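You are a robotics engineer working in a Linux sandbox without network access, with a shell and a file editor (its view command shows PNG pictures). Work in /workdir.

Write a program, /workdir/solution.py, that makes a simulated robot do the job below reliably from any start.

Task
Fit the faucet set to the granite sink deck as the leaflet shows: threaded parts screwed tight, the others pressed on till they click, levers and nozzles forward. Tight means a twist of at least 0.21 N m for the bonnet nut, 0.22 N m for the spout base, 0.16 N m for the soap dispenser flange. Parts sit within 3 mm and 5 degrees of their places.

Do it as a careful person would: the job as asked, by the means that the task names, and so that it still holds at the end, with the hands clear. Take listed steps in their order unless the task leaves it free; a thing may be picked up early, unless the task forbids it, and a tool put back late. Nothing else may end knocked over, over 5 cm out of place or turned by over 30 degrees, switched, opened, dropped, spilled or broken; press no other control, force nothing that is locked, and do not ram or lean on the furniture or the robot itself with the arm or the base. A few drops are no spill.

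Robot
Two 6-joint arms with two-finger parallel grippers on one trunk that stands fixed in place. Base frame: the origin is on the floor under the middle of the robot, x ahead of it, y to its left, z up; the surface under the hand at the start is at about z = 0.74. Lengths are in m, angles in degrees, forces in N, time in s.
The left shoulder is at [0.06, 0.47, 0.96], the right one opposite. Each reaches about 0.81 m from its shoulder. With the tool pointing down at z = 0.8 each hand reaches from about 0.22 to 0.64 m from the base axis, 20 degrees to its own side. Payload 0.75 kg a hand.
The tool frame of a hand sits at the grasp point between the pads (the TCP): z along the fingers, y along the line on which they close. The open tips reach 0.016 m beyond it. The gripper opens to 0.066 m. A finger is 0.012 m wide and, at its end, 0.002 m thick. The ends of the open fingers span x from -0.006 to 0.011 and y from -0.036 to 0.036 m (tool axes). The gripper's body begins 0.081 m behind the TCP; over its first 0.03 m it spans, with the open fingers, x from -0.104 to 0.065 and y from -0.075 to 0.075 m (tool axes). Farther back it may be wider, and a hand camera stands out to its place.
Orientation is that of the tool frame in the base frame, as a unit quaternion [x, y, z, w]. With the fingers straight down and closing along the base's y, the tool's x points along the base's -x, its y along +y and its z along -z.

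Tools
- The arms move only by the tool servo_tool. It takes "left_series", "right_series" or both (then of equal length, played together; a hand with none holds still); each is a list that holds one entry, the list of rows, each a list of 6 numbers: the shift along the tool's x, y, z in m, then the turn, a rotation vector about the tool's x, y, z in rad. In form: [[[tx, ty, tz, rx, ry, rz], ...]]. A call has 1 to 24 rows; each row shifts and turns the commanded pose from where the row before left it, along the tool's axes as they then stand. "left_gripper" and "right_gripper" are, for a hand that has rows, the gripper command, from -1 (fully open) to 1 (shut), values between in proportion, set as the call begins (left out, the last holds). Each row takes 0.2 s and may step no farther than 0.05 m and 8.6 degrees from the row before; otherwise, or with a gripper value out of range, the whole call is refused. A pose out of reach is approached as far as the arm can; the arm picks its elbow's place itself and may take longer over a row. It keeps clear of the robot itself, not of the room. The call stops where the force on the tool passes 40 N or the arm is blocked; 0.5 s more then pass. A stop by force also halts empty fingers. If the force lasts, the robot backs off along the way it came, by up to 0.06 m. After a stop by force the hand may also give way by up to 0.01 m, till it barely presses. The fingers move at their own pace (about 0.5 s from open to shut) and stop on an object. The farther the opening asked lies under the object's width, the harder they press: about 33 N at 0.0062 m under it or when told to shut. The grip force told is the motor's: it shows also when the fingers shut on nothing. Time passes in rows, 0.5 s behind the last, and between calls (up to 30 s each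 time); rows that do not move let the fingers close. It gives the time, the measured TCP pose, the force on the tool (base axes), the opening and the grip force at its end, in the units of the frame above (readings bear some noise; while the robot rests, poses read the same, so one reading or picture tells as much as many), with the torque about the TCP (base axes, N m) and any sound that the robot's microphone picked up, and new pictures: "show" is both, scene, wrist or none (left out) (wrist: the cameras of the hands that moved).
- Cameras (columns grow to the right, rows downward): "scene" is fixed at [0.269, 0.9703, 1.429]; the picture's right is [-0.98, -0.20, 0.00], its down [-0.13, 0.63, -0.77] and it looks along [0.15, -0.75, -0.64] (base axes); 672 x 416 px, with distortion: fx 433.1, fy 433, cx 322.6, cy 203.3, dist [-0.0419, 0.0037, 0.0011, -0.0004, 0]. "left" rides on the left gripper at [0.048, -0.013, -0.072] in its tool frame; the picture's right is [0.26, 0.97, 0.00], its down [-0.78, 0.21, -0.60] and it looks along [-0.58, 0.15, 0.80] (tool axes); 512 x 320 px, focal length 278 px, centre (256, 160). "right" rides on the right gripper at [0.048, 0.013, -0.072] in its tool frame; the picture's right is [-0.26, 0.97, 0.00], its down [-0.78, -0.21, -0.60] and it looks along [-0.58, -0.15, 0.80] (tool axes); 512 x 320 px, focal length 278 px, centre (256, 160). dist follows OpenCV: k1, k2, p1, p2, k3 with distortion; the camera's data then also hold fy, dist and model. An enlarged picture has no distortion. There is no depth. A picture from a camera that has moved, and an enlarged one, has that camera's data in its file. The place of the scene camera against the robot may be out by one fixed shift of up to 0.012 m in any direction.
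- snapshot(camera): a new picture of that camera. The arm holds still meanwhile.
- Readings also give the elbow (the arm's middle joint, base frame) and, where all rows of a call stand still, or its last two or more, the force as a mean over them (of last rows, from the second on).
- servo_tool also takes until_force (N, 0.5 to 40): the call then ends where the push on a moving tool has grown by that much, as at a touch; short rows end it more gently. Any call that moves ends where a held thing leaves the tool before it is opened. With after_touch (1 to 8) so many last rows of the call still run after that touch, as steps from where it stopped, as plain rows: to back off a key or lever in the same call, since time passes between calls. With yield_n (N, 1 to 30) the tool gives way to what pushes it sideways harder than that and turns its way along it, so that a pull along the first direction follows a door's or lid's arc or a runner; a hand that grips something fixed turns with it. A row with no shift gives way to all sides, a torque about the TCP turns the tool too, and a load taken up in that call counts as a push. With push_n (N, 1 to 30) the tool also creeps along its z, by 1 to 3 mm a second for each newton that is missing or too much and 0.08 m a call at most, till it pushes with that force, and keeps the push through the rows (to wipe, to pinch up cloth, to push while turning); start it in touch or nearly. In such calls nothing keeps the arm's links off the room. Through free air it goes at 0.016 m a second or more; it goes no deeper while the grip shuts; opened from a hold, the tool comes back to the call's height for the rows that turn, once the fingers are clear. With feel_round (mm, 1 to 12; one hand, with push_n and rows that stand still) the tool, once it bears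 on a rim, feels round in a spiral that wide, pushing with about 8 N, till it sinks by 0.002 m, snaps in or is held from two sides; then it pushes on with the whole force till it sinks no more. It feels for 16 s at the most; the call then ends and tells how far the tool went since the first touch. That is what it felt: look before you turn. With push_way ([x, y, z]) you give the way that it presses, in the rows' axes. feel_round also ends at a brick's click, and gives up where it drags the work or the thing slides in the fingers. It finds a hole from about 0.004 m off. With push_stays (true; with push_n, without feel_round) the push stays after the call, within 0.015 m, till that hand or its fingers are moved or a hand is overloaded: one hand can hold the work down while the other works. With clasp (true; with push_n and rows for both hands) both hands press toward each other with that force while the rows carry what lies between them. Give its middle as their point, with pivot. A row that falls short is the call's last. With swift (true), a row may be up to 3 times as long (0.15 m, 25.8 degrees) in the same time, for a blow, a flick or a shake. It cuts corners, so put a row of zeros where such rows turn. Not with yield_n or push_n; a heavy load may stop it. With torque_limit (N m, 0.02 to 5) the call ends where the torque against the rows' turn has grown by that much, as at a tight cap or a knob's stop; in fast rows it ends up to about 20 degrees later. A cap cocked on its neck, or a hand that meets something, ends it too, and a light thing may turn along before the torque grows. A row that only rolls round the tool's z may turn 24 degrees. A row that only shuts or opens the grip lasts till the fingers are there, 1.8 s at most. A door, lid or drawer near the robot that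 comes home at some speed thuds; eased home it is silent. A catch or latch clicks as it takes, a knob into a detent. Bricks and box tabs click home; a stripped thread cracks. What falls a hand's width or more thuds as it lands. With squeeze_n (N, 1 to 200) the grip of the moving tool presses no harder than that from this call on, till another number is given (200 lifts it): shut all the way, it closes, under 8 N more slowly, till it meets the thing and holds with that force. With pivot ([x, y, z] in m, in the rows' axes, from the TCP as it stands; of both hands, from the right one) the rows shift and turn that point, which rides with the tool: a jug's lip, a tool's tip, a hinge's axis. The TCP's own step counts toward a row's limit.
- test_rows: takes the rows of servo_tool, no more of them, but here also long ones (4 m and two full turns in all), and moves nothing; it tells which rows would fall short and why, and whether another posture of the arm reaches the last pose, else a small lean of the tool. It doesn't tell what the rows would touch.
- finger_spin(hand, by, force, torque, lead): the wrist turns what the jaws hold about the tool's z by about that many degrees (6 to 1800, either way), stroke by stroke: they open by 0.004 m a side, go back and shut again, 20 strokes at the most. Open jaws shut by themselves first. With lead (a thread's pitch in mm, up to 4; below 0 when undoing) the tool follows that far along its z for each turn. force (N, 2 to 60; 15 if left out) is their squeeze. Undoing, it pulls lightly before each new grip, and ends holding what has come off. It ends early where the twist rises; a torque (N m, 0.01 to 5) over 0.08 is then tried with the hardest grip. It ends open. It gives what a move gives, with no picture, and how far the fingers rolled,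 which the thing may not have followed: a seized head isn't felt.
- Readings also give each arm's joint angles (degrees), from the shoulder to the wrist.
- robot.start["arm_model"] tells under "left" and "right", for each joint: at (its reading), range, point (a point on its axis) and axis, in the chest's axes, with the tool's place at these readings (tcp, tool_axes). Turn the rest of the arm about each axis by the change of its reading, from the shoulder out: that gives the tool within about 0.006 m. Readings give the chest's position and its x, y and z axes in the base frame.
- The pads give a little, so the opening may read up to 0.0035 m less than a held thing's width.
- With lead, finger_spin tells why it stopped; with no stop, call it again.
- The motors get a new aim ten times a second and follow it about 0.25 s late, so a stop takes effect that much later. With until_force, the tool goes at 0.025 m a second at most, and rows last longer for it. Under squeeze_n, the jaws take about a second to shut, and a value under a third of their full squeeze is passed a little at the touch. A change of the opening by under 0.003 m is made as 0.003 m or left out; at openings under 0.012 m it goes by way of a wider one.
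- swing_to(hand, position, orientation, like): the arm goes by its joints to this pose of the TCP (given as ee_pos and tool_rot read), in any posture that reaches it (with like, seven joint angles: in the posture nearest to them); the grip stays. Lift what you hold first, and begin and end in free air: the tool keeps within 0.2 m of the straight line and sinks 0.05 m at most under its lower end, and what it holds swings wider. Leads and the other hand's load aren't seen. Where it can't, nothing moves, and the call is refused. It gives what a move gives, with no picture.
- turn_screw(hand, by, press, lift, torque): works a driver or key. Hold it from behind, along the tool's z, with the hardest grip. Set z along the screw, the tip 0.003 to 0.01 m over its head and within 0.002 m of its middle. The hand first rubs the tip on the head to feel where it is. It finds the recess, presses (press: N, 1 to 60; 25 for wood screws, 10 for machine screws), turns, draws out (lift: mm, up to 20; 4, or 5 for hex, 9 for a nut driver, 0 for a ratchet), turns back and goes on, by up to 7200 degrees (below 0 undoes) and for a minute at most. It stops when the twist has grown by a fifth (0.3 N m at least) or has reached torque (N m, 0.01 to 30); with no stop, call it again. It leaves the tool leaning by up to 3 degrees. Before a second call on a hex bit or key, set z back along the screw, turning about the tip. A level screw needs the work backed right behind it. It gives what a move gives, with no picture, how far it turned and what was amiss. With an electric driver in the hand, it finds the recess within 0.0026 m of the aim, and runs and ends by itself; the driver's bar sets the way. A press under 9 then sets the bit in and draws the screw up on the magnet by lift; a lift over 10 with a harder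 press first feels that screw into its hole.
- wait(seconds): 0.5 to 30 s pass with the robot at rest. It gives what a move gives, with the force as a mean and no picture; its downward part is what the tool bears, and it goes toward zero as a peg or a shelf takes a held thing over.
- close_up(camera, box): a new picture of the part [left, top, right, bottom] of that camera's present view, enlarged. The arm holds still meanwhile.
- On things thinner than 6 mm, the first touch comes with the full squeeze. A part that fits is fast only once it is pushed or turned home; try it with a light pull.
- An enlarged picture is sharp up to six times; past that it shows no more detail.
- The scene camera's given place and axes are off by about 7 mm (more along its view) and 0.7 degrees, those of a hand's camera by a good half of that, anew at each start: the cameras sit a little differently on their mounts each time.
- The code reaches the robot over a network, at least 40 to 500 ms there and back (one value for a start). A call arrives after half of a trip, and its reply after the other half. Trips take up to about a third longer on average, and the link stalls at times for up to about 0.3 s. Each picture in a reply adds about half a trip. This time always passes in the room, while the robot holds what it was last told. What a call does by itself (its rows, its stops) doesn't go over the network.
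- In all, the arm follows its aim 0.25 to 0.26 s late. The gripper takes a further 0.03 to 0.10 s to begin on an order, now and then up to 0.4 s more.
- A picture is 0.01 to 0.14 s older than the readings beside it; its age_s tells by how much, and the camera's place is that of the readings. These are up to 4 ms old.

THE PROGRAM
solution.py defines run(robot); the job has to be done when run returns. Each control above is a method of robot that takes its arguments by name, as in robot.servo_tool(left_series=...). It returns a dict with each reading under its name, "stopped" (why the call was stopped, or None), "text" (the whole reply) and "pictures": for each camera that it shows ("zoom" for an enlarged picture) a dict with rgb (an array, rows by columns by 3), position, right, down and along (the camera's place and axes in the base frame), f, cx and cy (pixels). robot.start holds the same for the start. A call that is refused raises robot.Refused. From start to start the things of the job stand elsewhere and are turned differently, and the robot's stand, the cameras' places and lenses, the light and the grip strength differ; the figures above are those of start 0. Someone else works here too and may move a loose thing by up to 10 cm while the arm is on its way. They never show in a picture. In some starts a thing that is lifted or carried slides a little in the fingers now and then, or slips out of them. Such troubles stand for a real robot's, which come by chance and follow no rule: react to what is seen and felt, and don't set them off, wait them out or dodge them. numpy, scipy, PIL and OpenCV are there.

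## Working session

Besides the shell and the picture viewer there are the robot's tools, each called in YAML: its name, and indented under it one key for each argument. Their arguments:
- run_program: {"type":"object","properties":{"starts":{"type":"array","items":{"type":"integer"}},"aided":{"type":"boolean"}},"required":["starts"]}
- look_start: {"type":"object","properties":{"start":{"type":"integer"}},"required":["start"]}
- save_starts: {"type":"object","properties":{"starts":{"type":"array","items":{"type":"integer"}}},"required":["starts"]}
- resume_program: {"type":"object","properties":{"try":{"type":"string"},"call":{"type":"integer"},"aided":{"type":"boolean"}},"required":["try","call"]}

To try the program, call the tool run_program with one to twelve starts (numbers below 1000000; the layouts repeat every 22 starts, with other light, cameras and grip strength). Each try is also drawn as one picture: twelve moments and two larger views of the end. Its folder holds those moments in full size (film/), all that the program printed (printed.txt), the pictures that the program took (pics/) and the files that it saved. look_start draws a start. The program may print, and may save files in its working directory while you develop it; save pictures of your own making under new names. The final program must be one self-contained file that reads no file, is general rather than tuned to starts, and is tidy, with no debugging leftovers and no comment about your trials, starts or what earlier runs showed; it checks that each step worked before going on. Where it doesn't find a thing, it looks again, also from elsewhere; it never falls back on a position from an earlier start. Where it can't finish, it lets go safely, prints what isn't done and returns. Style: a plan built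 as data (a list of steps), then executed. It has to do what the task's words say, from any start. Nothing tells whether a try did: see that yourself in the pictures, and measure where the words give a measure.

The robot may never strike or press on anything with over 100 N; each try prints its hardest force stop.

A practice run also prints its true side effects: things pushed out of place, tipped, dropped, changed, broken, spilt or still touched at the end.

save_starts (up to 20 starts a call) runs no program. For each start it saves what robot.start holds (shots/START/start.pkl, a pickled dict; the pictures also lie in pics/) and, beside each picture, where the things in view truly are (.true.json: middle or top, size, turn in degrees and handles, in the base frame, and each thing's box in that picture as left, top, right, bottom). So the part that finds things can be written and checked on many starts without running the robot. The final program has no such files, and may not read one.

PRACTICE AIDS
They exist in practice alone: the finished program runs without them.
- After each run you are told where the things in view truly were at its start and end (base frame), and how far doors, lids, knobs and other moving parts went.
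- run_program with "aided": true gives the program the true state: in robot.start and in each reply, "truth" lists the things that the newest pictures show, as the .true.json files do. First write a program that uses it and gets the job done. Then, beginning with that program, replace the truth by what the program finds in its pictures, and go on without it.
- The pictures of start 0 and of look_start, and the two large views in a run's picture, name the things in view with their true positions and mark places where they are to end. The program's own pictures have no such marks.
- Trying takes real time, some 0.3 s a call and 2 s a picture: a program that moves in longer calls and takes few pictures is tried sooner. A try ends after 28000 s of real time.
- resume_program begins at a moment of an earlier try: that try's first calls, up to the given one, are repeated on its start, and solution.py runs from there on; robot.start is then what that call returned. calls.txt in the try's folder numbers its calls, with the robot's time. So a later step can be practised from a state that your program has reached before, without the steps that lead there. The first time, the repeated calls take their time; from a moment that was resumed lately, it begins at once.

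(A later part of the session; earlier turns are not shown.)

View /workdir/tmp/a.png

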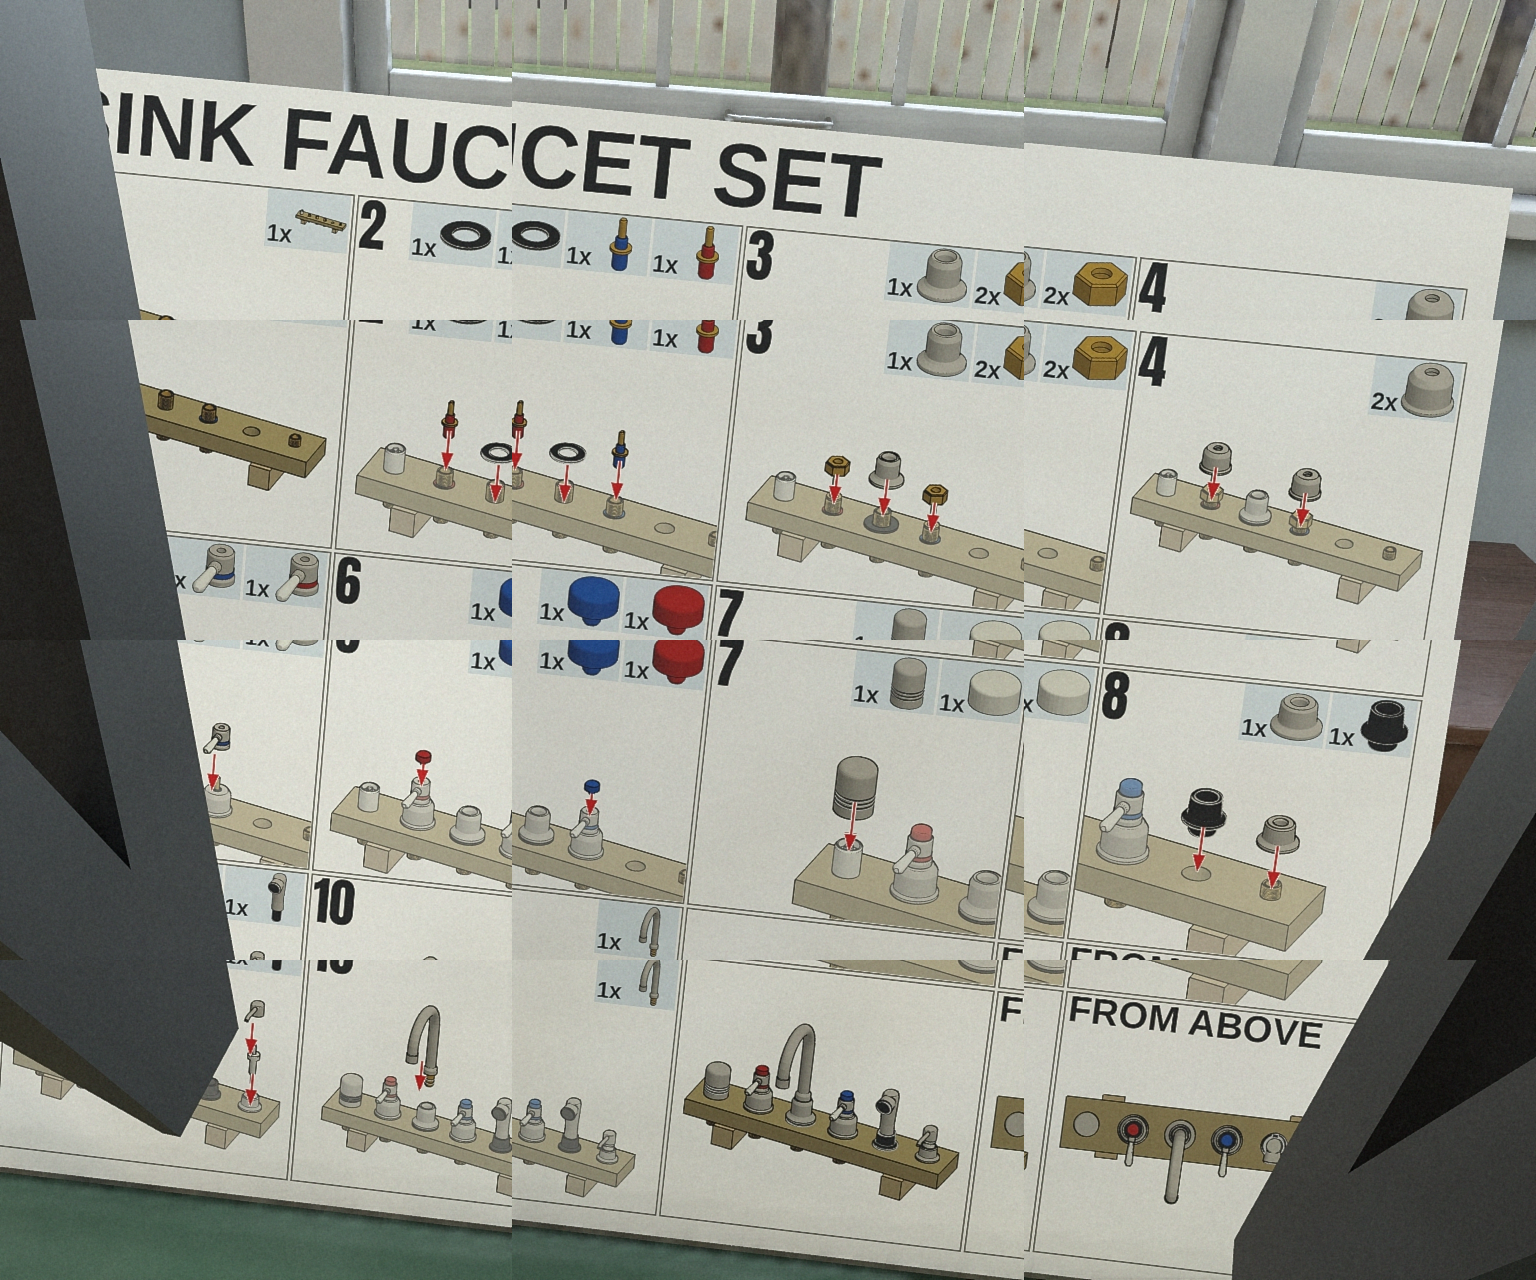

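```bash
cd /workdir; cat > tmp/tr.py <<'E'
import json,collections
D=collections.defaultdict(list)
for i in range(20):
    t=json.load(open(f'shots/{i}/pics/000_scene.true.json'))
    for th in t['things']:
        D[th['name']].append((i,th))
for n,l in D.items():
    print('==',n,set(tuple(t['size']) for i,t in l))
    print('; '.join(f"{i}:{t['centre'][0]:.2f},{t['centre'][1]:.2f},{t['centre'][2]:.3f} y{t['yaw']:.0f} t{t['tilt']}" for i,t in l))
E
python3 tmp/tr.py
```

```text
== granite sink deck {(0.48, 0.11, 0.102)}
0:0.61,0.18,0.791 y91 t0; 1:0.63,0.11,0.791 y-91 t0; 2:0.55,0.01,0.791 y-90 t0; 3:0.54,0.18,0.791 y-83 t0; 4:0.56,0.17,0.791 y-90 t0; 5:0.51,0.01,0.791 y-90 t0; 6:0.51,0.01,0.791 y-90 t0; 7:0.60,-0.07,0.791 y-92 t0; 8:0.56,0.05,0.791 y-90 t0; 9:0.60,0.07,0.791 y-90 t0; 10:0.58,0.10,0.791 y-89 t0; 11:0.50,0.21,0.791 y-92 t0; 12:0.56,-0.09,0.791 y-90 t0; 13:0.61,0.09,0.791 y-88 t0; 14:0.53,0.04,0.791 y-92 t0; 15:0.56,0.06,0.791 y-90 t0; 16:0.49,0.02,0.791 y-89 t0; 17:0.51,0.07,0.791 y-90 t0; 18:0.56,0.01,0.791 y-90 t0; 19:0.59,-0.04,0.791 y-94 t0
== red faucet cartridge {(0.023, 0.023, 0.056)}
0:0.50,-0.14,0.796 y-86 t0; 1:0.56,-0.23,0.796 y-91 t0; 2:0.58,-0.28,0.796 y-90 t0; 3:0.56,-0.13,0.796 y-88 t0; 4:0.54,-0.15,0.796 y-90 t0; 5:0.47,-0.34,0.796 y-89 t0; 6:0.49,-0.30,0.796 y-90 t0; 7:0.54,-0.35,0.796 y-90 t0; 8:0.54,-0.25,0.796 y-90 t0; 9:0.57,-0.30,0.796 y-88 t0; 10:0.52,-0.20,0.796 y-85 t0; 11:0.51,-0.13,0.796 y-71 t0; 12:0.56,-0.44,0.796 y-91 t0; 13:0.60,-0.23,0.796 y-99 t0; 14:0.49,-0.30,0.796 y-90 t0; 15:0.53,-0.26,0.796 y-101 t0; 16:0.49,-0.30,0.796 y-90 t0; 17:0.55,-0.23,0.796 y-84 t0; 18:0.55,-0.32,0.796 y-75 t0; 19:0.51,-0.33,0.796 y-85 t0
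== handle escutcheon {(0.05, 0.05, 0.036)}
0:0.33,0.45,0.758 y-55 t0; 0:0.31,-0.01,0.758 y180 t0; 1:0.40,0.41,0.758 y118 t0; 1:0.43,-0.36,0.758 y-175 t0; 2:0.34,0.24,0.758 y-99 t0; 2:0.43,-0.13,0.758 y49 t0; 3:0.33,0.52,0.758 y-167 t0; 3:0.32,0.04,0.758 y-87 t0; 4:0.31,0.49,0.758 y176 t0; 4:0.33,-0.10,0.758 y-56 t0; 5:0.40,0.27,0.758 y-95 t0; 5:0.32,-0.15,0.758 y-50 t0; 6:0.30,0.25,0.758 y157 t0; 6:0.28,-0.29,0.758 y104 t0; 7:0.38,0.26,0.758 y81 t0; 7:0.39,-0.28,0.758 y164 t0; 8:0.32,0.36,0.758 y-160 t0; 8:0.36,-0.08,0.758 y-85 t0; 9:0.34,0.32,0.758 y128 t0; 9:0.34,-0.15,0.758 y-29 t0; 10:0.34,0.39,0.758 y26 t0; 10:0.32,-0.16,0.758 y-154 t0; 11:0.31,0.50,0.758 y-121 t0; 11:0.28,0.04,0.758 y-101 t0; 12:0.44,-0.12,0.758 y168 t0; 12:0.34,-0.23,0.758 y118 t0; 13:0.46,0.07,0.758 y2 t0; 13:0.40,-0.08,0.758 y81 t0; 14:0.45,0.52,0.758 y-165 t0; 14:0.30,-0.20,0.758 y137 t0; 15:0.34,0.32,0.758 y45 t0; 15:0.36,-0.16,0.758 y-4 t0; 16:0.29,0.01,0.758 y23 t0; 16:0.28,-0.19,0.758 y108 t0; 17:0.60,0.51,0.758 y162 t0; 17:0.33,-0.31,0.758 y72 t0; 18:0.34,0.15,0.758 y171 t0; 18:0.36,-0.11,0.758 y-130 t0; 19:0.37,0.17,0.758 y-179 t0; 19:0.34,-0.14,0.758 y-164 t0
== blue faucet cartridge {(0.023, 0.023, 0.056)}
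0:0.50,-0.20,0.796 y-86 t0; 1:0.56,-0.29,0.796 y-91 t0; 2:0.58,-0.33,0.796 y-90 t0; 3:0.56,-0.19,0.796 y-88 t0; 4:0.54,-0.21,0.796 y-90 t0; 5:0.47,-0.40,0.796 y-89 t0; 6:0.49,-0.36,0.796 y-90 t0; 7:0.54,-0.41,0.796 y-90 t0; 8:0.54,-0.31,0.796 y-90 t0; 9:0.57,-0.36,0.796 y-88 t0; 10:0.53,-0.26,0.796 y-85 t0; 11:0.53,-0.18,0.796 y-71 t0; 12:0.56,-0.50,0.796 y-91 t0; 13:0.60,-0.29,0.796 y-99 t0; 14:0.49,-0.36,0.796 y-90 t0; 15:0.52,-0.32,0.796 y-101 t0; 16:0.49,-0.36,0.796 y-90 t0; 17:0.55,-0.28,0.796 y-84 t0; 18:0.56,-0.37,0.796 y-75 t0; 19:0.51,-0.39,0.796 y-85 t0
== spout gasket {(0.052, 0.052, 0.003)}
0:0.38,-0.17,0.787 y-86 t0; 1:0.44,-0.26,0.787 y-91 t0; 2:0.46,-0.31,0.787 y-90 t0; 3:0.45,-0.16,0.787 y-88 t0; 4:0.42,-0.18,0.787 y-90 t0; 5:0.35,-0.38,0.787 y-89 t0; 6:0.37,-0.33,0.787 y-90 t0; 7:0.42,-0.38,0.787 y-90 t0; 8:0.42,-0.28,0.787 y-90 t0; 9:0.45,-0.34,0.787 y-88 t0; 10:0.41,-0.24,0.787 y-85 t0; 11:0.41,-0.19,0.787 y-71 t0; 12:0.44,-0.47,0.787 y-91 t0; 13:0.48,-0.24,0.787 y-99 t0; 14:0.37,-0.33,0.787 y-90 t0; 15:0.41,-0.27,0.787 y-101 t0; 16:0.37,-0.33,0.787 y-90 t0; 17:0.43,-0.27,0.787 y-84 t0; 18:0.44,-0.37,0.787 y-75 t0; 19:0.39,-0.37,0.787 y-85 t0
== soap pump {(0.022, 0.022, 0.078)}
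0:0.47,-0.32,0.748 y33 t81; 1:0.73,-0.30,0.748 y-171 t81; 2:0.70,-0.46,0.748 y-132 t81; 3:0.31,-0.07,0.748 y-19 t81; 4:0.62,-0.30,0.748 y-112 t81; 5:0.30,-0.27,0.748 y-162 t81; 6:0.63,-0.14,0.748 y-91 t81; 7:0.59,-0.49,0.748 y167 t81; 8:0.72,-0.37,0.748 y76 t81; 9:0.69,-0.33,0.748 y139 t81; 10:0.70,-0.18,0.748 y118 t81; 11:0.29,-0.18,0.748 y-18 t81; 12:0.66,-0.29,0.748 y-161 t81; 13:0.69,-0.31,0.749 y-22 t81; 14:0.49,-0.44,0.748 y-90 t81; 15:0.73,-0.30,0.748 y156 t81; 16:0.63,-0.36,0.748 y-179 t81; 17:0.41,-0.41,0.748 y97 t81; 18:0.31,-0.32,0.748 y-81 t81; 19:0.74,-0.42,0.748 y-49 t81
== side sprayer {(0.03, 0.052, 0.111)}
0:0.34,0.55,0.754 y39 t89; 1:0.48,0.21,0.754 y-79 t89; 2:0.32,0.34,0.754 y92 t89; 3:0.50,0.66,0.754 y-30 t89; 4:0.38,0.54,0.754 y-156 t89; 5:0.45,0.48,0.754 y-23 t89; 6:0.47,0.47,0.754 y-33 t89; 7:0.36,0.38,0.754 y-3 t89; 8:0.67,0.38,0.754 y-120 t89; 9:0.44,0.28,0.755 y22 t89; 10:0.42,0.56,0.754 y-31 t89; 11:0.35,0.69,0.754 y-144 t89; 12:0.58,0.23,0.754 y135 t89; 13:0.53,0.59,0.754 y29 t89; 14:0.27,0.30,0.754 y-136 t89; 15:0.52,0.53,0.754 y-61 t89; 16:0.37,0.44,0.754 y2 t89; 17:0.25,0.41,0.747 y-72 t89; 18:0.44,0.41,0.754 y130 t89; 19:0.46,0.15,0.754 y-127 t89
== bonnet nut {(0.032, 0.037, 0.016)}
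0:0.48,0.01,0.748 y140 t0; 0:0.38,0.00,0.748 y-85 t0; 1:0.37,0.27,0.748 y-64 t0; 1:0.50,0.09,0.748 y143 t0; 2:0.38,0.08,0.748 y-111 t0; 2:0.34,-0.14,0.748 y109 t0; 3:0.40,0.30,0.748 y96 t0; 3:0.41,0.39,0.748 y-52 t0; 4:0.33,0.41,0.748 y-64 t0; 4:0.35,0.04,0.748 y92 t0; 5:0.30,0.40,0.748 y59 t0; 5:0.28,-0.08,0.748 y92 t0; 6:0.29,0.33,0.748 y81 t0; 6:0.61,-0.02,0.748 y61 t0; 7:0.34,0.19,0.748 y-24 t0; 7:0.37,-0.11,0.748 y-99 t0; 8:0.35,0.18,0.748 y79 t0; 8:0.46,-0.04,0.748 y-62 t0; 9:0.43,0.25,0.748 y169 t0; 9:0.47,-0.07,0.748 y-138 t0; 10:0.36,0.30,0.748 y144 t0; 10:0.34,-0.04,0.748 y-113 t0; 11:0.60,0.37,0.748 y-170 t0; 11:0.28,0.12,0.748 y174 t0; 12:0.34,0.07,0.748 y96 t0; 12:0.66,-0.07,0.748 y127 t0; 13:0.47,0.00,0.748 y-53 t0; 13:0.40,-0.02,0.748 y-80 t0; 14:0.38,0.41,0.748 y-87 t0; 14:0.29,-0.08,0.748 y-8 t0; 15:0.35,0.25,0.748 y-97 t0; 15:0.31,0.18,0.748 y-29 t0; 16:0.27,0.25,0.748 y-175 t0; 16:0.29,-0.13,0.748 y89 t0; 17:0.28,0.26,0.748 y-74 t0; 17:0.41,0.16,0.748 y169 t0; 18:0.34,0.36,0.748 y84 t0; 18:0.67,-0.12,0.748 y89 t0; 19:0.36,0.26,0.748 y151 t0; 19:0.42,-0.26,0.748 y-109 t0
== hot lever handle {(0.03, 0.079, 0.032)}
0:0.41,0.40,0.756 y167 t0; 1:0.49,0.27,0.756 y-88 t0; 2:0.52,0.50,0.756 y-163 t0; 3:0.36,0.68,0.756 y46 t0; 4:0.47,0.62,0.756 y154 t0; 5:0.38,0.18,0.756 y-171 t0; 6:0.38,0.16,0.756 y-73 t0; 7:0.47,0.45,0.756 y-169 t0; 8:0.49,0.52,0.756 y166 t0; 9:0.54,0.33,0.756 y-90 t0; 10:0.44,0.28,0.756 y-19 t0; 11:0.39,0.47,0.756 y-13 t0; 12:0.45,0.14,0.756 y3 t0; 13:0.37,0.48,0.756 y-169 t0; 14:0.35,0.24,0.756 y6 t0; 15:0.43,0.28,0.756 y-19 t0; 16:0.36,0.26,0.756 y-28 t0; 17:0.35,0.27,0.756 y32 t0; 18:0.42,0.21,0.756 y-4 t0; 19:0.38,-0.04,0.756 y168 t0
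== red index button {(0.022, 0.022, 0.019)}
0:0.44,-0.14,0.779 y-86 t0; 1:0.50,-0.23,0.779 y-91 t0; 2:0.52,-0.28,0.779 y-90 t0; 3:0.51,-0.13,0.779 y-88 t0; 4:0.48,-0.15,0.779 y-90 t0; 5:0.41,-0.34,0.779 y-89 t0; 6:0.43,-0.30,0.779 y-90 t0; 7:0.48,-0.35,0.779 y-90 t0; 8:0.48,-0.25,0.779 y-90 t0; 9:0.51,-0.30,0.779 y-88 t0; 10:0.47,-0.20,0.779 y-85 t0; 11:0.46,-0.15,0.779 y-71 t0; 12:0.50,-0.44,0.779 y-91 t0; 13:0.55,-0.22,0.779 y-99 t0; 14:0.43,-0.30,0.779 y-90 t0; 15:0.48,-0.25,0.779 y-101 t0; 16:0.43,-0.30,0.779 y-90 t0; 17:0.49,-0.23,0.779 y-84 t0; 18:0.49,-0.33,0.779 y-75 t0; 19:0.45,-0.34,0.779 y-85 t0
== cold lever handle {(0.03, 0.079, 0.032)}
0:0.46,0.12,0.756 y143 t0; 1:0.40,-0.05,0.756 y-63 t0; 2:0.37,-0.41,0.756 y0 t0; 3:0.38,0.14,0.756 y31 t0; 4:0.39,0.14,0.756 y-138 t0; 5:0.40,-0.10,0.756 y180 t0; 6:0.38,-0.17,0.756 y-55 t0; 7:0.46,-0.13,0.756 y-10 t0; 8:0.38,0.06,0.756 y0 t0; 9:0.30,-0.02,0.756 y-179 t0; 10:0.46,-0.06,0.756 y-5 t0; 11:0.38,0.10,0.756 y171 t0; 12:0.41,-0.21,0.756 y-11 t0; 13:0.49,0.30,0.756 y-177 t0; 14:0.41,-0.19,0.756 y55 t0; 15:0.44,-0.01,0.756 y-41 t0; 16:0.29,-0.38,0.756 y2 t0; 17:0.34,-0.01,0.756 y-34 t0; 18:0.41,0.04,0.756 y-18 t0; 19:0.45,-0.15,0.756 y-178 t0
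== blue index button {(0.022, 0.022, 0.019)}
0:0.45,-0.20,0.779 y-86 t0; 1:0.50,-0.29,0.779 y-91 t0; 2:0.52,-0.33,0.779 y-90 t0; 3:0.51,-0.19,0.779 y-88 t0; 4:0.48,-0.21,0.779 y-90 t0; 5:0.41,-0.40,0.779 y-89 t0; 6:0.43,-0.36,0.779 y-90 t0; 7:0.48,-0.41,0.779 y-90 t0; 8:0.48,-0.31,0.779 y-90 t0; 9:0.51,-0.36,0.779 y-88 t0; 10:0.47,-0.26,0.779 y-85 t0; 11:0.48,-0.20,0.779 y-71 t0; 12:0.50,-0.49,0.779 y-91 t0; 13:0.54,-0.28,0.779 y-99 t0; 14:0.43,-0.36,0.779 y-90 t0; 15:0.47,-0.31,0.779 y-101 t0; 16:0.43,-0.36,0.779 y-90 t0; 17:0.50,-0.29,0.779 y-84 t0; 18:0.51,-0.38,0.779 y-75 t0; 19:0.46,-0.39,0.779 y-85 t0
== spout base {(0.052, 0.052, 0.04)}
0:0.37,0.25,0.760 y39 t0; 1:0.46,-0.15,0.760 y161 t0; 2:0.44,0.19,0.760 y-17 t0; 3:0.30,0.21,0.760 y-89 t0; 4:0.41,0.35,0.760 y148 t0; 5:0.30,0.22,0.760 y43 t0; 6:0.28,0.12,0.760 y-103 t0; 7:0.36,0.11,0.760 y90 t0; 8:0.44,0.08,0.760 y-6 t0; 9:0.49,0.14,0.760 y45 t0; 10:0.35,0.19,0.760 y-42 t0; 11:0.31,0.29,0.760 y179 t0; 12:0.31,0.27,0.760 y-93 t0; 13:0.41,0.23,0.760 y-44 t0; 15:0.38,0.17,0.760 y17 t0; 16:0.27,0.10,0.760 y-90 t0; 17:0.28,0.17,0.760 y-68 t0; 18:0.44,-0.04,0.760 y88 t0; 19:0.31,-0.07,0.760 y-1 t0
== gooseneck spout {(0.027, 0.136, 0.202)}
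0:0.58,0.52,0.848 y-88 t1; 1:0.68,0.42,0.848 y-90 t1; 2:0.56,0.34,0.848 y-91 t1; 3:0.55,0.52,0.848 y-88 t1; 4:0.61,0.51,0.848 y-91 t1; 5:0.49,0.36,0.848 y-90 t1; 6:0.52,0.34,0.848 y-93 t1; 7:0.60,0.27,0.848 y-83 t1; 8:0.55,0.38,0.848 y-81 t1; 9:0.63,0.44,0.848 y-95 t1; 10:0.57,0.44,0.848 y-91 t1; 11:0.62,0.57,0.848 y-125 t1; 12:0.52,0.30,0.848 y-89 t1; 13:0.61,0.45,0.848 y-89 t1; 14:0.58,0.40,0.848 y-83 t1; 15:0.54,0.41,0.848 y-90 t1; 16:0.54,0.38,0.848 y-89 t1; 17:0.49,0.41,0.848 y-91 t1; 18:0.55,0.34,0.848 y-80 t1; 19:0.61,0.28,0.848 y-86 t1
== soap dispenser flange {(0.042, 0.04, 0.024)}
14:0.28,-0.30,0.752 y-58 t0
```

View /workdir/tmp/scene6.png

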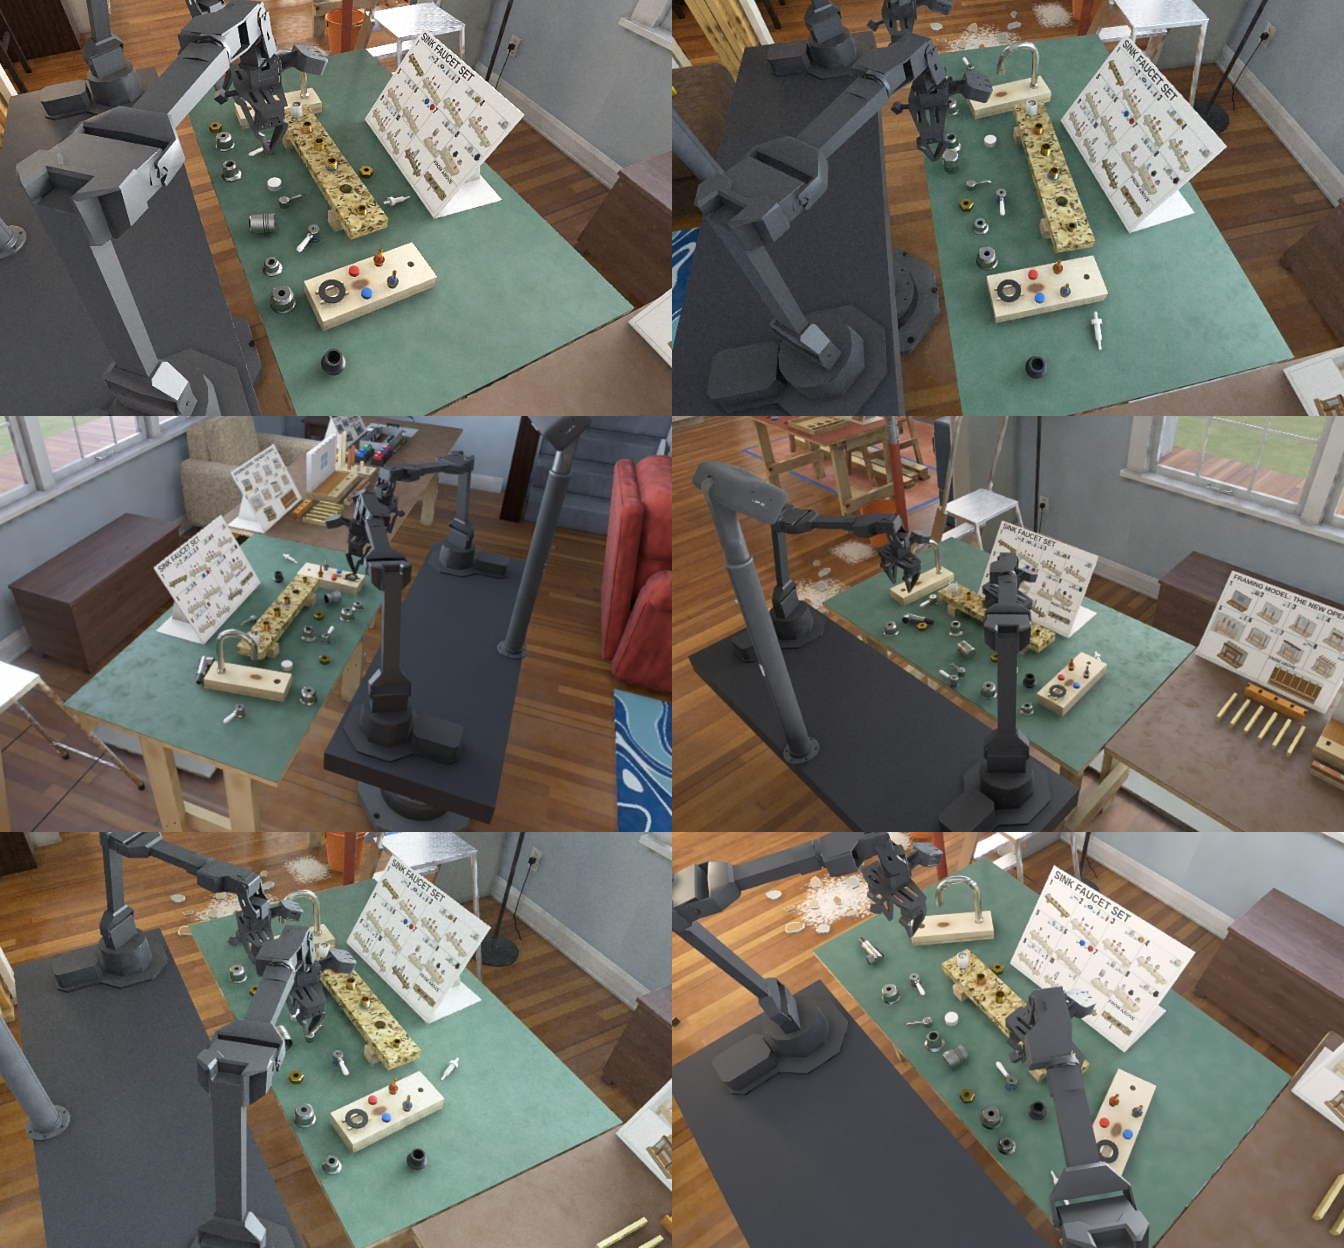

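```bash
cd /workdir; cat > tmp/cal0.py <<'E'
import json,pickle,numpy as np
from scipy.spatial.transform import Rotation as Rot
from scipy.optimize import least_squares
for i in range(20):
    s=pickle.load(open(f'shots/{i}/start.pkl','rb'))
    for c in ('left','right'):
        p=s['pictures'][c]; t=json.load(open(f'shots/{i}/pics/000_{c}.true.json'))
        P=[];U=[]
        for th in t['things']:
            if 'box' in th and th['name'] not in('granite sink deck','gooseneck spout','side sprayer','soap pump') and 'lever' not in th['name']:
                b=th['box']
                if b[0]>1 and b[1]>1 and b[2]<511 and b[3]<319:
                    P.append(th['centre']);U.append([(b[0]+b[2])/2,(b[1]+b[3])/2])
        if len(P)<3: continue
        P=np.array(P);U=np.array(U)
        Rc=np.array([p['right'],p['down'],p['along']]).T
        Rt=Rot.from_quat(s[c+'_tool_rot']).as_matrix(); tcp=np.array(s[c+'_ee_pos'])
        def f(x):
            D=Rot.from_rotvec(x).as_matrix()
            q=(P-(tcp+D@(p['position']-tcp)))@(D@Rc)
            return (q[:,:2]/q[:,2:]*p['f']+[p['cx'],p['cy']]-U).ravel()
        r=least_squares(f,np.zeros(3),loss='soft_l1')
        print(i,c,len(P),np.degrees(r.x).round(1),np.abs(f(np.zeros(3))).mean().round(1),np.abs(r.fun).mean().round(1),round(p['f'],1), (Rt.T@(p['position']-tcp)).round(4))
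E
python3 tmp/cal0.py; python3 -c "import torch" ; python3 -c "import numba"; python3 -c "import matplotlib; print('mpl')"; python3 -c "import mujoco"; which gcc cc; pip list 2>/dev/null
```

```text
0 right 7 [ 1.3  2.1 -2.1] 5.3 0.9 277.7 [ 0.0485  0.0128 -0.0723]
1 left 3 [ 5.2 -2.7 -3.1] 16.5 0.6 277.7 [ 0.0482 -0.0129 -0.0718]
1 right 7 [-0.5  0.3 -1.7] 5.0 2.4 277.7 [ 0.0487  0.0123 -0.0721]
2 left 5 [0.2 1.8 0.4] 4.9 2.6 277.7 [ 0.0479 -0.0132 -0.0716]
2 right 5 [-2.5 -3.8 -0.6] 11.6 0.5 277.7 [ 0.0486  0.0124 -0.0726]
3 left 3 [-0.7 -2.   0.4] 6.2 1.1 277.7 [ 0.048  -0.0128 -0.0717]
3 right 5 [0.5 1.1 3.3] 6.4 0.4 277.7 [ 0.0481  0.0123 -0.0724]
4 left 4 [-0.9  3.4 -1.6] 7.0 1.6 277.7 [ 0.0481 -0.0133 -0.0717]
4 right 5 [3.9 2.6 0.1] 12.0 0.5 277.7 [ 0.0486  0.0122 -0.0724]
5 right 4 [-1.4  6.9 -2. ] 22.1 0.8 277.7 [ 0.0479  0.0132 -0.0725]
6 left 3 [0.2 0.2 1.2] 3.2 1.5 277.7 [ 0.0483 -0.0126 -0.0717]
6 right 5 [ 0.6 -1.6  3.3] 9.1 1.5 277.7 [ 0.0479  0.0129 -0.0723]
7 left 4 [3.5 0.7 0.2] 9.0 1.1 277.7 [ 0.0478 -0.0129 -0.0718]
7 right 6 [-1.6 -0.7 -1.7] 6.7 1.9 277.7 [ 0.0477  0.0124 -0.0723]
8 left 4 [ 4.2 -5.2  2.2] 20.1 0.7 277.7 [ 0.0487 -0.0128 -0.0716]
8 right 7 [-0.5  3.3 -1.4] 9.7 0.7 277.7 [ 0.0486  0.0133 -0.0726]
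9 left 3 [ 1.2 -3.7 -0.9] 8.9 0.8 277.7 [ 0.0482 -0.0124 -0.0717]
9 right 5 [ 1.4  0.5 -0.4] 3.6 1.6 277.7 [ 0.0477  0.0133 -0.0725]
10 left 3 [-1.5  1.3  0. ] 6.0 1.0 277.7 [ 0.0486 -0.0126 -0.072 ]
10 right 5 [ 1.4 -0.9 -0.1] 2.9 0.5 277.7 [ 0.0488  0.0135 -0.0724]
11 right 4 [-0.2 -1.9  2.1] 8.2 1.2 277.7 [ 0.0482  0.0136 -0.072 ]
12 right 6 [ 0.2 -1.3 -3. ] 4.1 0.8 277.7 [ 0.0479  0.0123 -0.0725]
13 left 4 [-1.6 -1.5  4.6] 7.7 1.1 277.7 [ 0.0482 -0.0127 -0.0717]
13 right 8 [ 3.8 -0.8 -4.1] 7.0 1.0 277.7 [ 0.0482  0.0124 -0.0724]
14 right 5 [ 1.4 -3.1  3.2] 14.5 1.1 277.7 [ 0.0479  0.0125 -0.0708]
15 right 4 [-2.2  1.  -2.7] 8.0 0.6 277.7 [ 0.048   0.0129 -0.0722]
16 right 5 [3.2 0.4 0. ] 8.6 0.3 277.7 [ 0.0483  0.012  -0.0723]
17 right 6 [-0.5 -2.5  4.2] 11.0 0.7 277.7 [ 0.0484  0.0137 -0.0727]
18 left 3 [-3.2  1.9  0.8] 11.7 0.3 277.7 [ 0.0483 -0.0128 -0.0719]
18 right 4 [-1.5 -0.6 -1.4] 6.2 1.5 277.7 [ 0.0483  0.0122 -0.0723]
19 right 6 [-1.7  0.2 -2. ] 5.5 0.5 277.7 [ 0.0489  0.0125 -0.0723]Traceback (most recent call last):
  File "<string>", line 1, in <module>
    import torch
ModuleNotFoundError: No module named 'torch'
Traceback (most recent call last):
  File "<string>", line 1, in <module>
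    import numba
ModuleNotFoundError: No module named 'numba'
Traceback (most recent call last):
  File "<string>", line 1, in <module>
    import matplotlib; print('mpl')
    ^^^^^^^^^^^^^^^^^
ModuleNotFoundError: No module named 'matplotlib'
which: no gcc in (/usr/local/sbin:/usr/local/bin:/usr/sbin:/usr/bin:/sbin:/bin)
which: no cc in (/usr/local/sbin:/usr/local/bin:/usr/sbin:/usr/bin:/sbin:/bin)
```

```bash
cd /workdir; cat > solution.py <<'E'
import numpy as np, os, sys, time, pickle
from scipy.spatial.transform import Rotation as Rot
def run(robot):
    print(os.getcwd(), os.listdir('.'))
    try: print(os.listdir('/workdir'))
    except Exception as e: print(e)
    def show(tag,r):
        print(tag,r['time_s'],r['left_ee_pos'],np.round(Rot.from_quat(r['left_tool_rot']).as_euler('xyz',degrees=True),1),r['left_wrist_force'],r['left_torque'],r['left_finger_gap'],r['stopped'])
    show('start',robot.start)
    Z=[0]*6
    for i in range(3):
        show('zero',robot.servo_tool(left_series=[[Z]]))
    for d in ([-.04,0,0],[-.04,0,0],[0,0,.04],[0,0,.04],[0,0,0],[0,0,-.04],[0,0,0],[.001,0,0],[.001,0,0],[.001,0,0],[.001,0,0],[.001,0,0],[.001,0,0],[-.001,0,0],[-.001,0,0],[-.001,0,0],[-.001,0,0],[-.001,0,0],[-.001,0,0],[-.001,0,0],[-.001,0,0],[-.001,0,0],[-.001,0,0],
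      [0,.001,0],[0,.001,0],[0,.001,0],[0,.001,0],[0,.001,0],[0,.001,0],[0,-.002,0],[0,-.002,0],[0,-.002,0],[0,-.002,0],[0,-.002,0],[0,-.002,0],
      [0,0,.002],[0,0,.002],[0,0,.002],[0,0,.002],[0,0,.002],[0,0,-.002],[0,0,-.002],[0,0,-.002],[0,0,-.002],[0,0,-.002],[0,0,-.002],[0,0,-.002]):
        show(str(d),robot.servo_tool(left_series=[[list(d)+[0,0,0]]]))
    r=robot.wait(seconds=2); show('wait',r); print(r['text'])
    r=robot.test_rows(left_series=[[[-0.5,0,0,0,0,0]]]); print(r)
    r=robot.test_rows(left_series=[[[-0.05,0,0,0,0,0]]]); print(r)
    t=time.time(); x=0
    a=np.random.rand(500,500)
    for i in range(50): a@a
    print('cpu',time.time()-t, os.cpu_count())
E
```

```text
(no output)
```

run_program:
  starts: [1]
  aided: true

```text
start 1: the program ran to its end; ended at 61 s after 53 calls; force stops 0; side effects: none; picture: runs/005_start1/film.png
truly, at the start (base frame, m): granite sink deck middle [0.626, 0.106, 0.791], turned -91.0 degrees; red faucet cartridge middle [0.556, -0.235, 0.796], turned -91.0 degrees; handle escutcheon middle [0.396, 0.408, 0.758], turned 118.0 degrees; blue faucet cartridge middle [0.555, -0.291, 0.796], turned -91.0 degrees; handle escutcheon middle [0.435, -0.36, 0.758], turned -175.0 degrees; spout gasket middle [0.439, -0.26, 0.787], turned -91.0 degrees; soap pump middle [0.735, -0.301, 0.748], turned -171.0 degrees; side sprayer middle [0.478, 0.211, 0.754], turned -79.0 degrees; bonnet nut middle [0.366, 0.273, 0.748], turned -64.0 degrees; hot lever handle middle [0.489, 0.269, 0.756], turned -88.0 degrees; red index button middle [0.5, -0.233, 0.779], turned -91.0 degrees; bonnet nut middle [0.501, 0.094, 0.748], turned 143.0 degrees; cold lever handle middle [0.4, -0.049, 0.756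], turned -63.0 degrees; blue index button middle [0.499, -0.289, 0.779], turned -91.0 degrees; spout base middle [0.455, -0.155, 0.76], turned 161.0 degrees; gooseneck spout middle [0.676, 0.423, 0.848], turned -90.0 degrees
truly, at the end (base frame, m): granite sink deck middle [0.626, 0.106, 0.791], turned -91.0 degrees; red faucet cartridge middle [0.556, -0.235, 0.796], turned -91.0 degrees; handle escutcheon middle [0.396, 0.408, 0.758], turned 118.0 degrees; blue faucet cartridge middle [0.555, -0.291, 0.796], turned -91.0 degrees; handle escutcheon middle [0.435, -0.36, 0.758], turned -175.0 degrees; spout gasket middle [0.439, -0.26, 0.787], turned -91.0 degrees; soap pump middle [0.735, -0.301, 0.748], turned -171.0 degrees; side sprayer middle [0.478, 0.211, 0.754], turned -79.0 degrees; bonnet nut middle [0.366, 0.273, 0.748], turned -64.0 degrees; hot lever handle middle [0.489, 0.269, 0.756], turned -88.0 degrees; red index button middle [0.5, -0.233, 0.779], turned -91.0 degrees; bonnet nut middle [0.501, 0.094, 0.748], turned 143.0 degrees; cold lever handle middle [0.4, -0.049, 0.756], turned -63.0 degrees; blue index button middle [0.499, -0.289, 0.779], turned -91.0 degrees; spout base middle [0.455, -0.155, 0.76], turned 161.0 degrees; gooseneck spout middle [0.676, 0.423, 0.848], turned -90.0 degrees
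e, 'text': 'every row is in reach', 'every row is in reach': '', 'truth': [{'name': 'granite sink deck', 'centre': [0.626, 0.106, 0.791], 'size': [0.48, 0.11, 0.102], 'yaw': -91.0, 'tilt': 0, 'foot_top_z': [0.74, 0.842]}, {'name': 'red faucet cartridge', 'centre': [0.556, -0.235, 0.796], 'size': [0.023, 0.023, 0.056], 'yaw': -91.0, 'tilt': 0, 'foot_top_z': [0.768, 0.824]}, {'name': 'handle escutcheon', 'centre': [0.396, 0.408, 0.758], 'size': [0.05, 0.05, 0.036], 'yaw': 118.0, 'tilt': 0, 'foot_top_z': [0.74, 0.776]}, {'name': 'blue faucet cartridge', 'centre': [0.555, -0.291, 0.796], 'size': [0.023, 0.023, 0.056], 'yaw': -91.0, 'tilt': 0, 'foot_top_z': [0.768, 0.824]}, {'name': 'handle escutcheon', 'centre': [0.435, -0.36, 0.758], 'size': [0.05, 0.05, 0.036], 'yaw': -175.0, 'tilt': 0, 'foot_top_z': [0.74, 0.776]}, {'name': 'spout gasket', 'centre': [0.439, -0.26, 0.787], 'size': [0.052, 0.052, 0.003], 'yaw': -91.0, 'tilt': 0, 'foot_top_z': [0.786, 0.789]}, {'name': 'soap pump', 'centre': [0.735, -0.301, 0.748], 'size': [0.022, 0.022, 0.078], 'yaw': -171.0, 'tilt': 81, 'foot_top_z': [0.729, 0.768]}, {'name': 'side sprayer', 'centre': [0.478, 0.211, 0.754], 'size': [0.03, 0.052, 0.111], 'yaw': -79.0, 'tilt': 89, 'foot_top_z': [0.737, 0.77]}, {'name': 'bonnet nut', 'centre': [0.366, 0.273, 0.748], 'size': [0.032, 0.037, 0.016], 'yaw': -64.0, 'tilt': 0, 'foot_top_z': [0.74, 0.756]}, {'name': 'hot lever handle', 'centre': [0.489, 0.269, 0.756], 'size': [0.03, 0.079, 0.032], 'yaw': -88.0, 'tilt': 0, 'foot_top_z': [0.74, 0.772]}, {'name': 'red index button', 'centre': [0.5, -0.233, 0.779], 'size': [0.022, 0.022, 0.019], 'yaw': -91.0, 'tilt': 0, 'foot_top_z': [0.77, 0.789]}, {'name': 'bonnet nut', 'centre': [0.501, 0.094, 0.748], 'size': [0.032, 0.037, 0.016], 'yaw': 143.0, 'tilt':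 0, 'foot_top_z': [0.74, 0.756]}, {'name': 'cold lever handle', 'centre': [0.4, -0.049, 0.756], 'size': [0.03, 0.079, 0.032], 'yaw': -63.0, 'tilt': 0, 'foot_top_z': [0.74, 0.772]}, {'name': 'blue index button', 'centre': [0.499, -0.289, 0.779], 'size': [0.022, 0.022, 0.019], 'yaw': -91.0, 'tilt': 0, 'foot_top_z': [0.77, 0.789]}, {'name': 'spout base', 'centre': [0.455, -0.155, 0.76], 'size': [0.052, 0.052, 0.04], 'yaw': 161.0, 'tilt': 0, 'foot_top_z': [0.74, 0.78]}, {'name': 'gooseneck spout', 'centre': [0.676, 0.423, 0.848], 'size': [0.027, 0.136, 0.202], 'yaw': -90.0, 'tilt': 1, 'foot_top_z': [0.745, 0.951], 'handles': [[0.73, 0.423, 0.848]]}], 'pictures': {}}
cpu 0.1910233497619629 2
```

```bash
cd /workdir; cut -c1-260 runs/005_start1/printed.txt
```

```text
/workdir/runs/005_start1 ['.link', 'solution.py', 'printed.txt', 'pics']
['shots', 'solution.py', 'tmp', 'pics', 'start0', 'runs']
start 0.0 [0.3312, 0.124, 0.9932] [179.4  -0.6 179.9] [0.4, 0.9, 0.2] [-0.01, -0.02, -0.03] 0.066 None
zero 0.9 [0.3313, 0.1239, 0.9932] [179.4  -0.6 179.9] [0.2, -0.3, 0.7] [0.14, 0.07, -0.02] 0.066 None
zero 2.0 [0.3313, 0.1239, 0.9932] [179.4  -0.5 179.9] [0.1, -0.7, 1.3] [0.12, 0.05, 0.02] 0.066 None
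zero 3.2 [0.3313, 0.1239, 0.9932] [179.4  -0.5 179.9] [-0.1, -0.7, 0.0] [0.11, 0.04, -0.01] 0.066 None
[-0.04, 0, 0] 4.3 [0.366, 0.1263, 0.996] [179.8  -0.3 179.9] [-6.1, 7.5, -3.2] [-0.07, -0.14, 0.02] 0.066 None
[-0.04, 0, 0] 5.6 [0.4062, 0.1268, 0.9951] [ 179.8   -0.5 -180. ] [-8.0, 7.9, -3.3] [-0.09, -0.12, 0.02] 0.066 None
[0, 0, 0.04] 6.7 [0.4108, 0.1233, 0.9616] [-179.8    0.   179.9] [1.3, -2.6, 3.1] [0.12, 0.06, 0.0] 0.066 None
[0, 0, 0.04] 7.8 [0.4123, 0.122, 0.9219] [-179.8    0.   179.9] [1.3, -2.0, 2.2] [0.11, 0.1, -0.01] 0.066 None
[0, 0, 0] 8.9 [0.4123, 0.1222, 0.9208] [-179.8    0.   179.9] [1.4, -2.1, 3.6] [0.14, 0.13, 0.05] 0.066 None
[0, 0, -0.04] 10.1 [0.4115, 0.1235, 0.9439] [179.1  -1.1 179.9] [-4.8, 5.0, -3.1] [-0.06, -0.11, -0.02] 0.066 None
[0, 0, 0] 11.2 [0.4119, 0.1231, 0.946] [179.2  -1.1 179.9] [-4.4, 4.4, -3.4] [-0.09, -0.15, 0.01] 0.066 None
[0.001, 0, 0] 12.3 [0.412, 0.1229, 0.9463] [179.2  -1.  179.9] [3.6, -2.9, 0.0] [0.02, 0.01, -0.04] 0.066 None
[0.001, 0, 0] 13.5 [0.4119, 0.123, 0.9464] [179.2  -1.  179.9] [6.5, -7.5, 1.6] [0.08, 0.09, -0.03] 0.066 None
[0.001, 0, 0] 14.6 [0.4099, 0.1241, 0.9428] [178.9  -1.4 179.9] [7.6, -8.1, 1.7] [0.12, 0.11, -0.04] 0.066 None
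[0.001, 0, 0] 15.8 [0.4094, 0.1246, 0.9418] [178.9  -1.5 179.9] [9.8, -8.3, 1.5] [0.15, 0.12, -0.03] 0.066 None
[0.001, 0, 0] 16.9 [0.4076, 0.1246, 0.9411] [178.7  -1.6 179.9] [9.0, -8.3, 0.7] [0.13, 0.16, -0.01] 0.066 None
[0.001, 0, 0] 18.1 [0.4066, 0.125, 0.9409] [178.7  -1.6 179.9] [8.0, -8.8, 0.9] [0.14, 0.1, -0.02] 0.066 None
[-0.001, 0, 0] 19.2 [0.4063, 0.1251, 0.941] [178.7  -1.6 179.9] [5.6, -5.1, -0.5] [0.1, 0.01, -0.01] 0.066 None
[-0.001, 0, 0] 20.5 [0.4063, 0.1251, 0.9412] [178.7  -1.5 179.9] [2.3, -1.9, -1.6] [-0.05, -0.05, -0.04] 0.066 None
[-0.001, 0, 0] 21.6 [0.4063, 0.1247, 0.9419] [178.7  -1.5 179.9] [0.5, -0.7, -3.6] [-0.1, -0.11, 0.01] 0.066 None
[-0.001, 0, 0] 22.8 [0.4066, 0.1247, 0.9423] [178.7  -1.5 179.9] [-2.9, 1.9, -3.5] [-0.09, -0.14, 0.03] 0.066 None
[-0.001, 0, 0] 23.9 [0.408, 0.1246, 0.9442] [178.9  -1.3 179.9] [-4.6, 3.3, -2.9] [-0.11, -0.11, 0.0] 0.066 None
[-0.001, 0, 0] 25.1 [0.4094, 0.1244, 0.9463] [179.1  -1.1 179.9] [-5.0, 5.0, -3.1] [-0.12, -0.12, 0.03] 0.066 None
[-0.001, 0, 0] 26.2 [0.4107, 0.124, 0.9491] [179.3  -0.9 179.9] [-6.3, 5.0, -3.8] [-0.13, -0.13, 0.03] 0.066 None
[-0.001, 0, 0] 27.3 [0.411, 0.1239, 0.9496] [179.4  -0.9 179.9] [-5.3, 5.4, -2.5] [-0.12, -0.12, 0.01] 0.066 None
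[-0.001, 0, 0] 28.5 [0.4121, 0.1245, 0.9497] [179.4  -0.8 179.9] [-4.8, 3.5, -1.7] [-0.02, -0.04, 0.05] 0.066 None
[-0.001, 0, 0] 29.7 [0.4131, 0.1247, 0.9507] [179.5  -0.7 179.9] [-7.4, 6.6, -3.0] [-0.11, -0.15, 0.02] 0.066 None
[0, 0.001, 0] 30.8 [0.4136, 0.1249, 0.951] [179.5  -0.7 179.9] [-5.4, 5.5, -3.2] [-0.11, -0.16, -0.03] 0.066 None
[0, 0.001, 0] 31.9 [0.4141, 0.1253, 0.9513] [179.5  -0.7 179.9] [-3.9, 2.6, -1.7] [-0.05, -0.06, 0.02] 0.066 None
[0, 0.001, 0] 33.0 [0.4151, 0.1259, 0.9513] [179.5  -0.7 179.9] [2.0, -1.9, -0.6] [0.03, 0.01, 0.02] 0.066 None
[0, 0.001, 0] 34.2 [0.4153, 0.1263, 0.9512] [179.5  -0.7 179.9] [0.4, -1.7, 0.3] [0.03, -0.01, 0.0] 0.066 None
[0, 0.001, 0] 35.3 [0.4155, 0.1273, 0.9507] [179.5  -0.7 179.9] [5.3, -5.6, 2.9] [0.14, 0.12, -0.01] 0.066 None
[0, 0.001, 0] 36.4 [0.4149, 0.1284, 0.9487] [ 179.3   -1.  -180. ] [6.4, -6.8, 1.4] [0.13, 0.12, -0.02] 0.066 None
[0, -0.002, 0] 37.5 [0.4148, 0.1285, 0.948] [ 179.3   -1.  -180. ] [4.0, -3.1, 0.4] [0.08, 0.07, 0.02] 0.066 None
[0, -0.002, 0] 38.7 [0.4147, 0.1285, 0.9481] [ 179.3   -1.  -180. ] [-4.9, 5.1, -3.2] [-0.09, -0.08, 0.01] 0.066 None
[0, -0.002, 0] 39.8 [0.4149, 0.1268, 0.9506] [179.5  -0.8 179.9] [-6.2, 6.9, -3.6] [-0.1, -0.14, 0.0] 0.066 None
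[0, -0.002, 0] 40.9 [0.4151, 0.124, 0.9548] [179.8  -0.3 179.9] [-8.7, 8.1, -2.4] [-0.13, -0.14, -0.02] 0.066 None
[0, -0.002, 0] 42.1 [0.4151, 0.1218, 0.9547] [179.8  -0.3 179.9] [-7.7, 8.9, -2.0] [-0.12, -0.16, 0.01] 0.066 None
[0, -0.002, 0] 43.2 [0.4152, 0.1203, 0.9555] [179.8  -0.3 179.9] [-7.3, 8.3, -2.6] [-0.13, -0.14, -0.04] 0.066 None
[0, 0, 0.002] 44.3 [0.4147, 0.119, 0.9548] [179.8  -0.3 179.9] [-2.7, 3.9, 0.5] [0.11, 0.1, -0.05] 0.066 None
[0, 0, 0.002] 45.5 [0.416, 0.1177, 0.9546] [-1.799e+02 -1.000e-01  1.798e+02] [2.2, -0.8, 2.7] [0.14, 0.16, -0.02] 0.066 None
[0, 0, 0.002] 46.6 [0.416, 0.1173, 0.9533] [-179.8    0.   179.8] [1.5, -2.1, 3.7] [0.14, 0.14, 0.0] 0.066 None
[0, 0, 0.002] 47.8 [0.4161, 0.1175, 0.9516] [-179.8    0.   179.8] [0.6, -1.9, 3.2] [0.14, 0.13, -0.07] 0.066 None
[0, 0, 0.002] 48.9 [0.4155, 0.118, 0.9487] [-1.799e+02 -1.000e-01  1.798e+02] [2.4, -2.8, 2.9] [0.19, 0.13, -0.02] 0.066 None
[0, 0, -0.002] 50.0 [0.415, 0.1182, 0.948] [-180.    -0.2  179.8] [-4.7, 6.7, -1.1] [-0.14, -0.13, -0.05] 0.066 None
[0, 0, -0.002] 51.2 [0.4146, 0.1186, 0.948] [179.9  -0.3 179.9] [-4.8, 4.7, -0.5] [-0.1, -0.11, 0.0] 0.066 None
[0, 0, -0.002] 52.3 [0.4142, 0.1193, 0.9481] [179.7  -0.5 179.8] [-5.1, 3.8, -2.4] [-0.09, -0.13, -0.01] 0.066 None
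[0, 0, -0.002] 53.5 [0.414, 0.1196, 0.9499] [179.5  -0.7 179.8] [-7.4, 6.7, -2.4] [-0.12, -0.13, 0.01] 0.066 None
[0, 0, -0.002] 54.6 [0.4137, 0.1199, 0.9506] [179.5  -0.8 179.8] [-6.7, 7.5, -2.5] [-0.15, -0.11, 0.0] 0.066 None
[0, 0, -0.002] 55.8 [0.4135, 0.1198, 0.9518] [179.4  -0.8 179.9] [-6.8, 6.8, -3.2] [-0.09, -0.17, 0.02] 0.066 None
[0, 0, -0.002] 56.9 [0.4137, 0.1197, 0.9538] [179.5  -0.8 179.9] [-6.0, 6.5, -3.6] [-0.1, -0.14, -0.02] 0.066 None
wait 59.8 [0.4139, 0.1194, 0.9546] [179.5  -0.8 179.9] [-5.8, 5.5, -3.7] [-0.1, -0.12, -0.02] 0.066 None
time_s: 59.8
left_ee_pos: [0.4139, 0.1194, 0.9546]
left_tool_rot: [0.001, 1.0, 0.004, -0.007]
left_wrist_force: [-5.8, 5.5, -3.7]
left_mean force: [-5.12, 5.26, -2.56]
left_torque: [-0.1, -0.12, -0.02]
left_finger_gap: 0.066
left_grip_force: 0.1
left_joint angles: [44.7, 30.4, 0.0, 66.1, 0.2, 84.4, 44.4]
left_elbow: [0.205, 0.3269, 1.188]
right_ee_pos: [0.2749, -0.0929, 1.0556]
right_tool_rot: [-0.001, 1.0, -0.005, -0.002]
right_wrist_force: [0.3, 0.2, 0.1]
right_mean force: [-0.1, -0.22, 0.22]
right_torque: [0.02, 0.01, 0.0]
right_finger_gap: 0.066
right_grip_force: 0.1
right_joint angles: [60.4, 15.4, 0.0, 70.4, -0.1, 94.9, 60.2]
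right_elbow: [0.1278, -0.351, 1.2331]
chest position: [-0.0, -0.0, 0.9602]
chest axes: [[1.0, 0.0, 0.0], [0.0, 1.0, 0.0], [0.0, 0.0, 1.0]]
{'stopped': None, 'text': 'left hand would fall short: row 1 (row 1: the arm is stretched; short by 0.407 m and 0.0 degrees; no clear posture reaches the last pose from here)', 'left hand would fall short': 'row 1 (row 1: the arm is stretched; short by 0.407 m
{'stopped': None, 'text': 'every row is in reach', 'every row is in reach': '', 'truth': [{'name': 'granite sink deck', 'centre': [0.626, 0.106, 0.791], 'size': [0.48, 0.11, 0.102], 'yaw': -91.0, 'tilt': 0, 'foot_top_z': [0.74, 0.842]}, {'name': 'red faucet ca
cpu 0.1910233497619629 2
```

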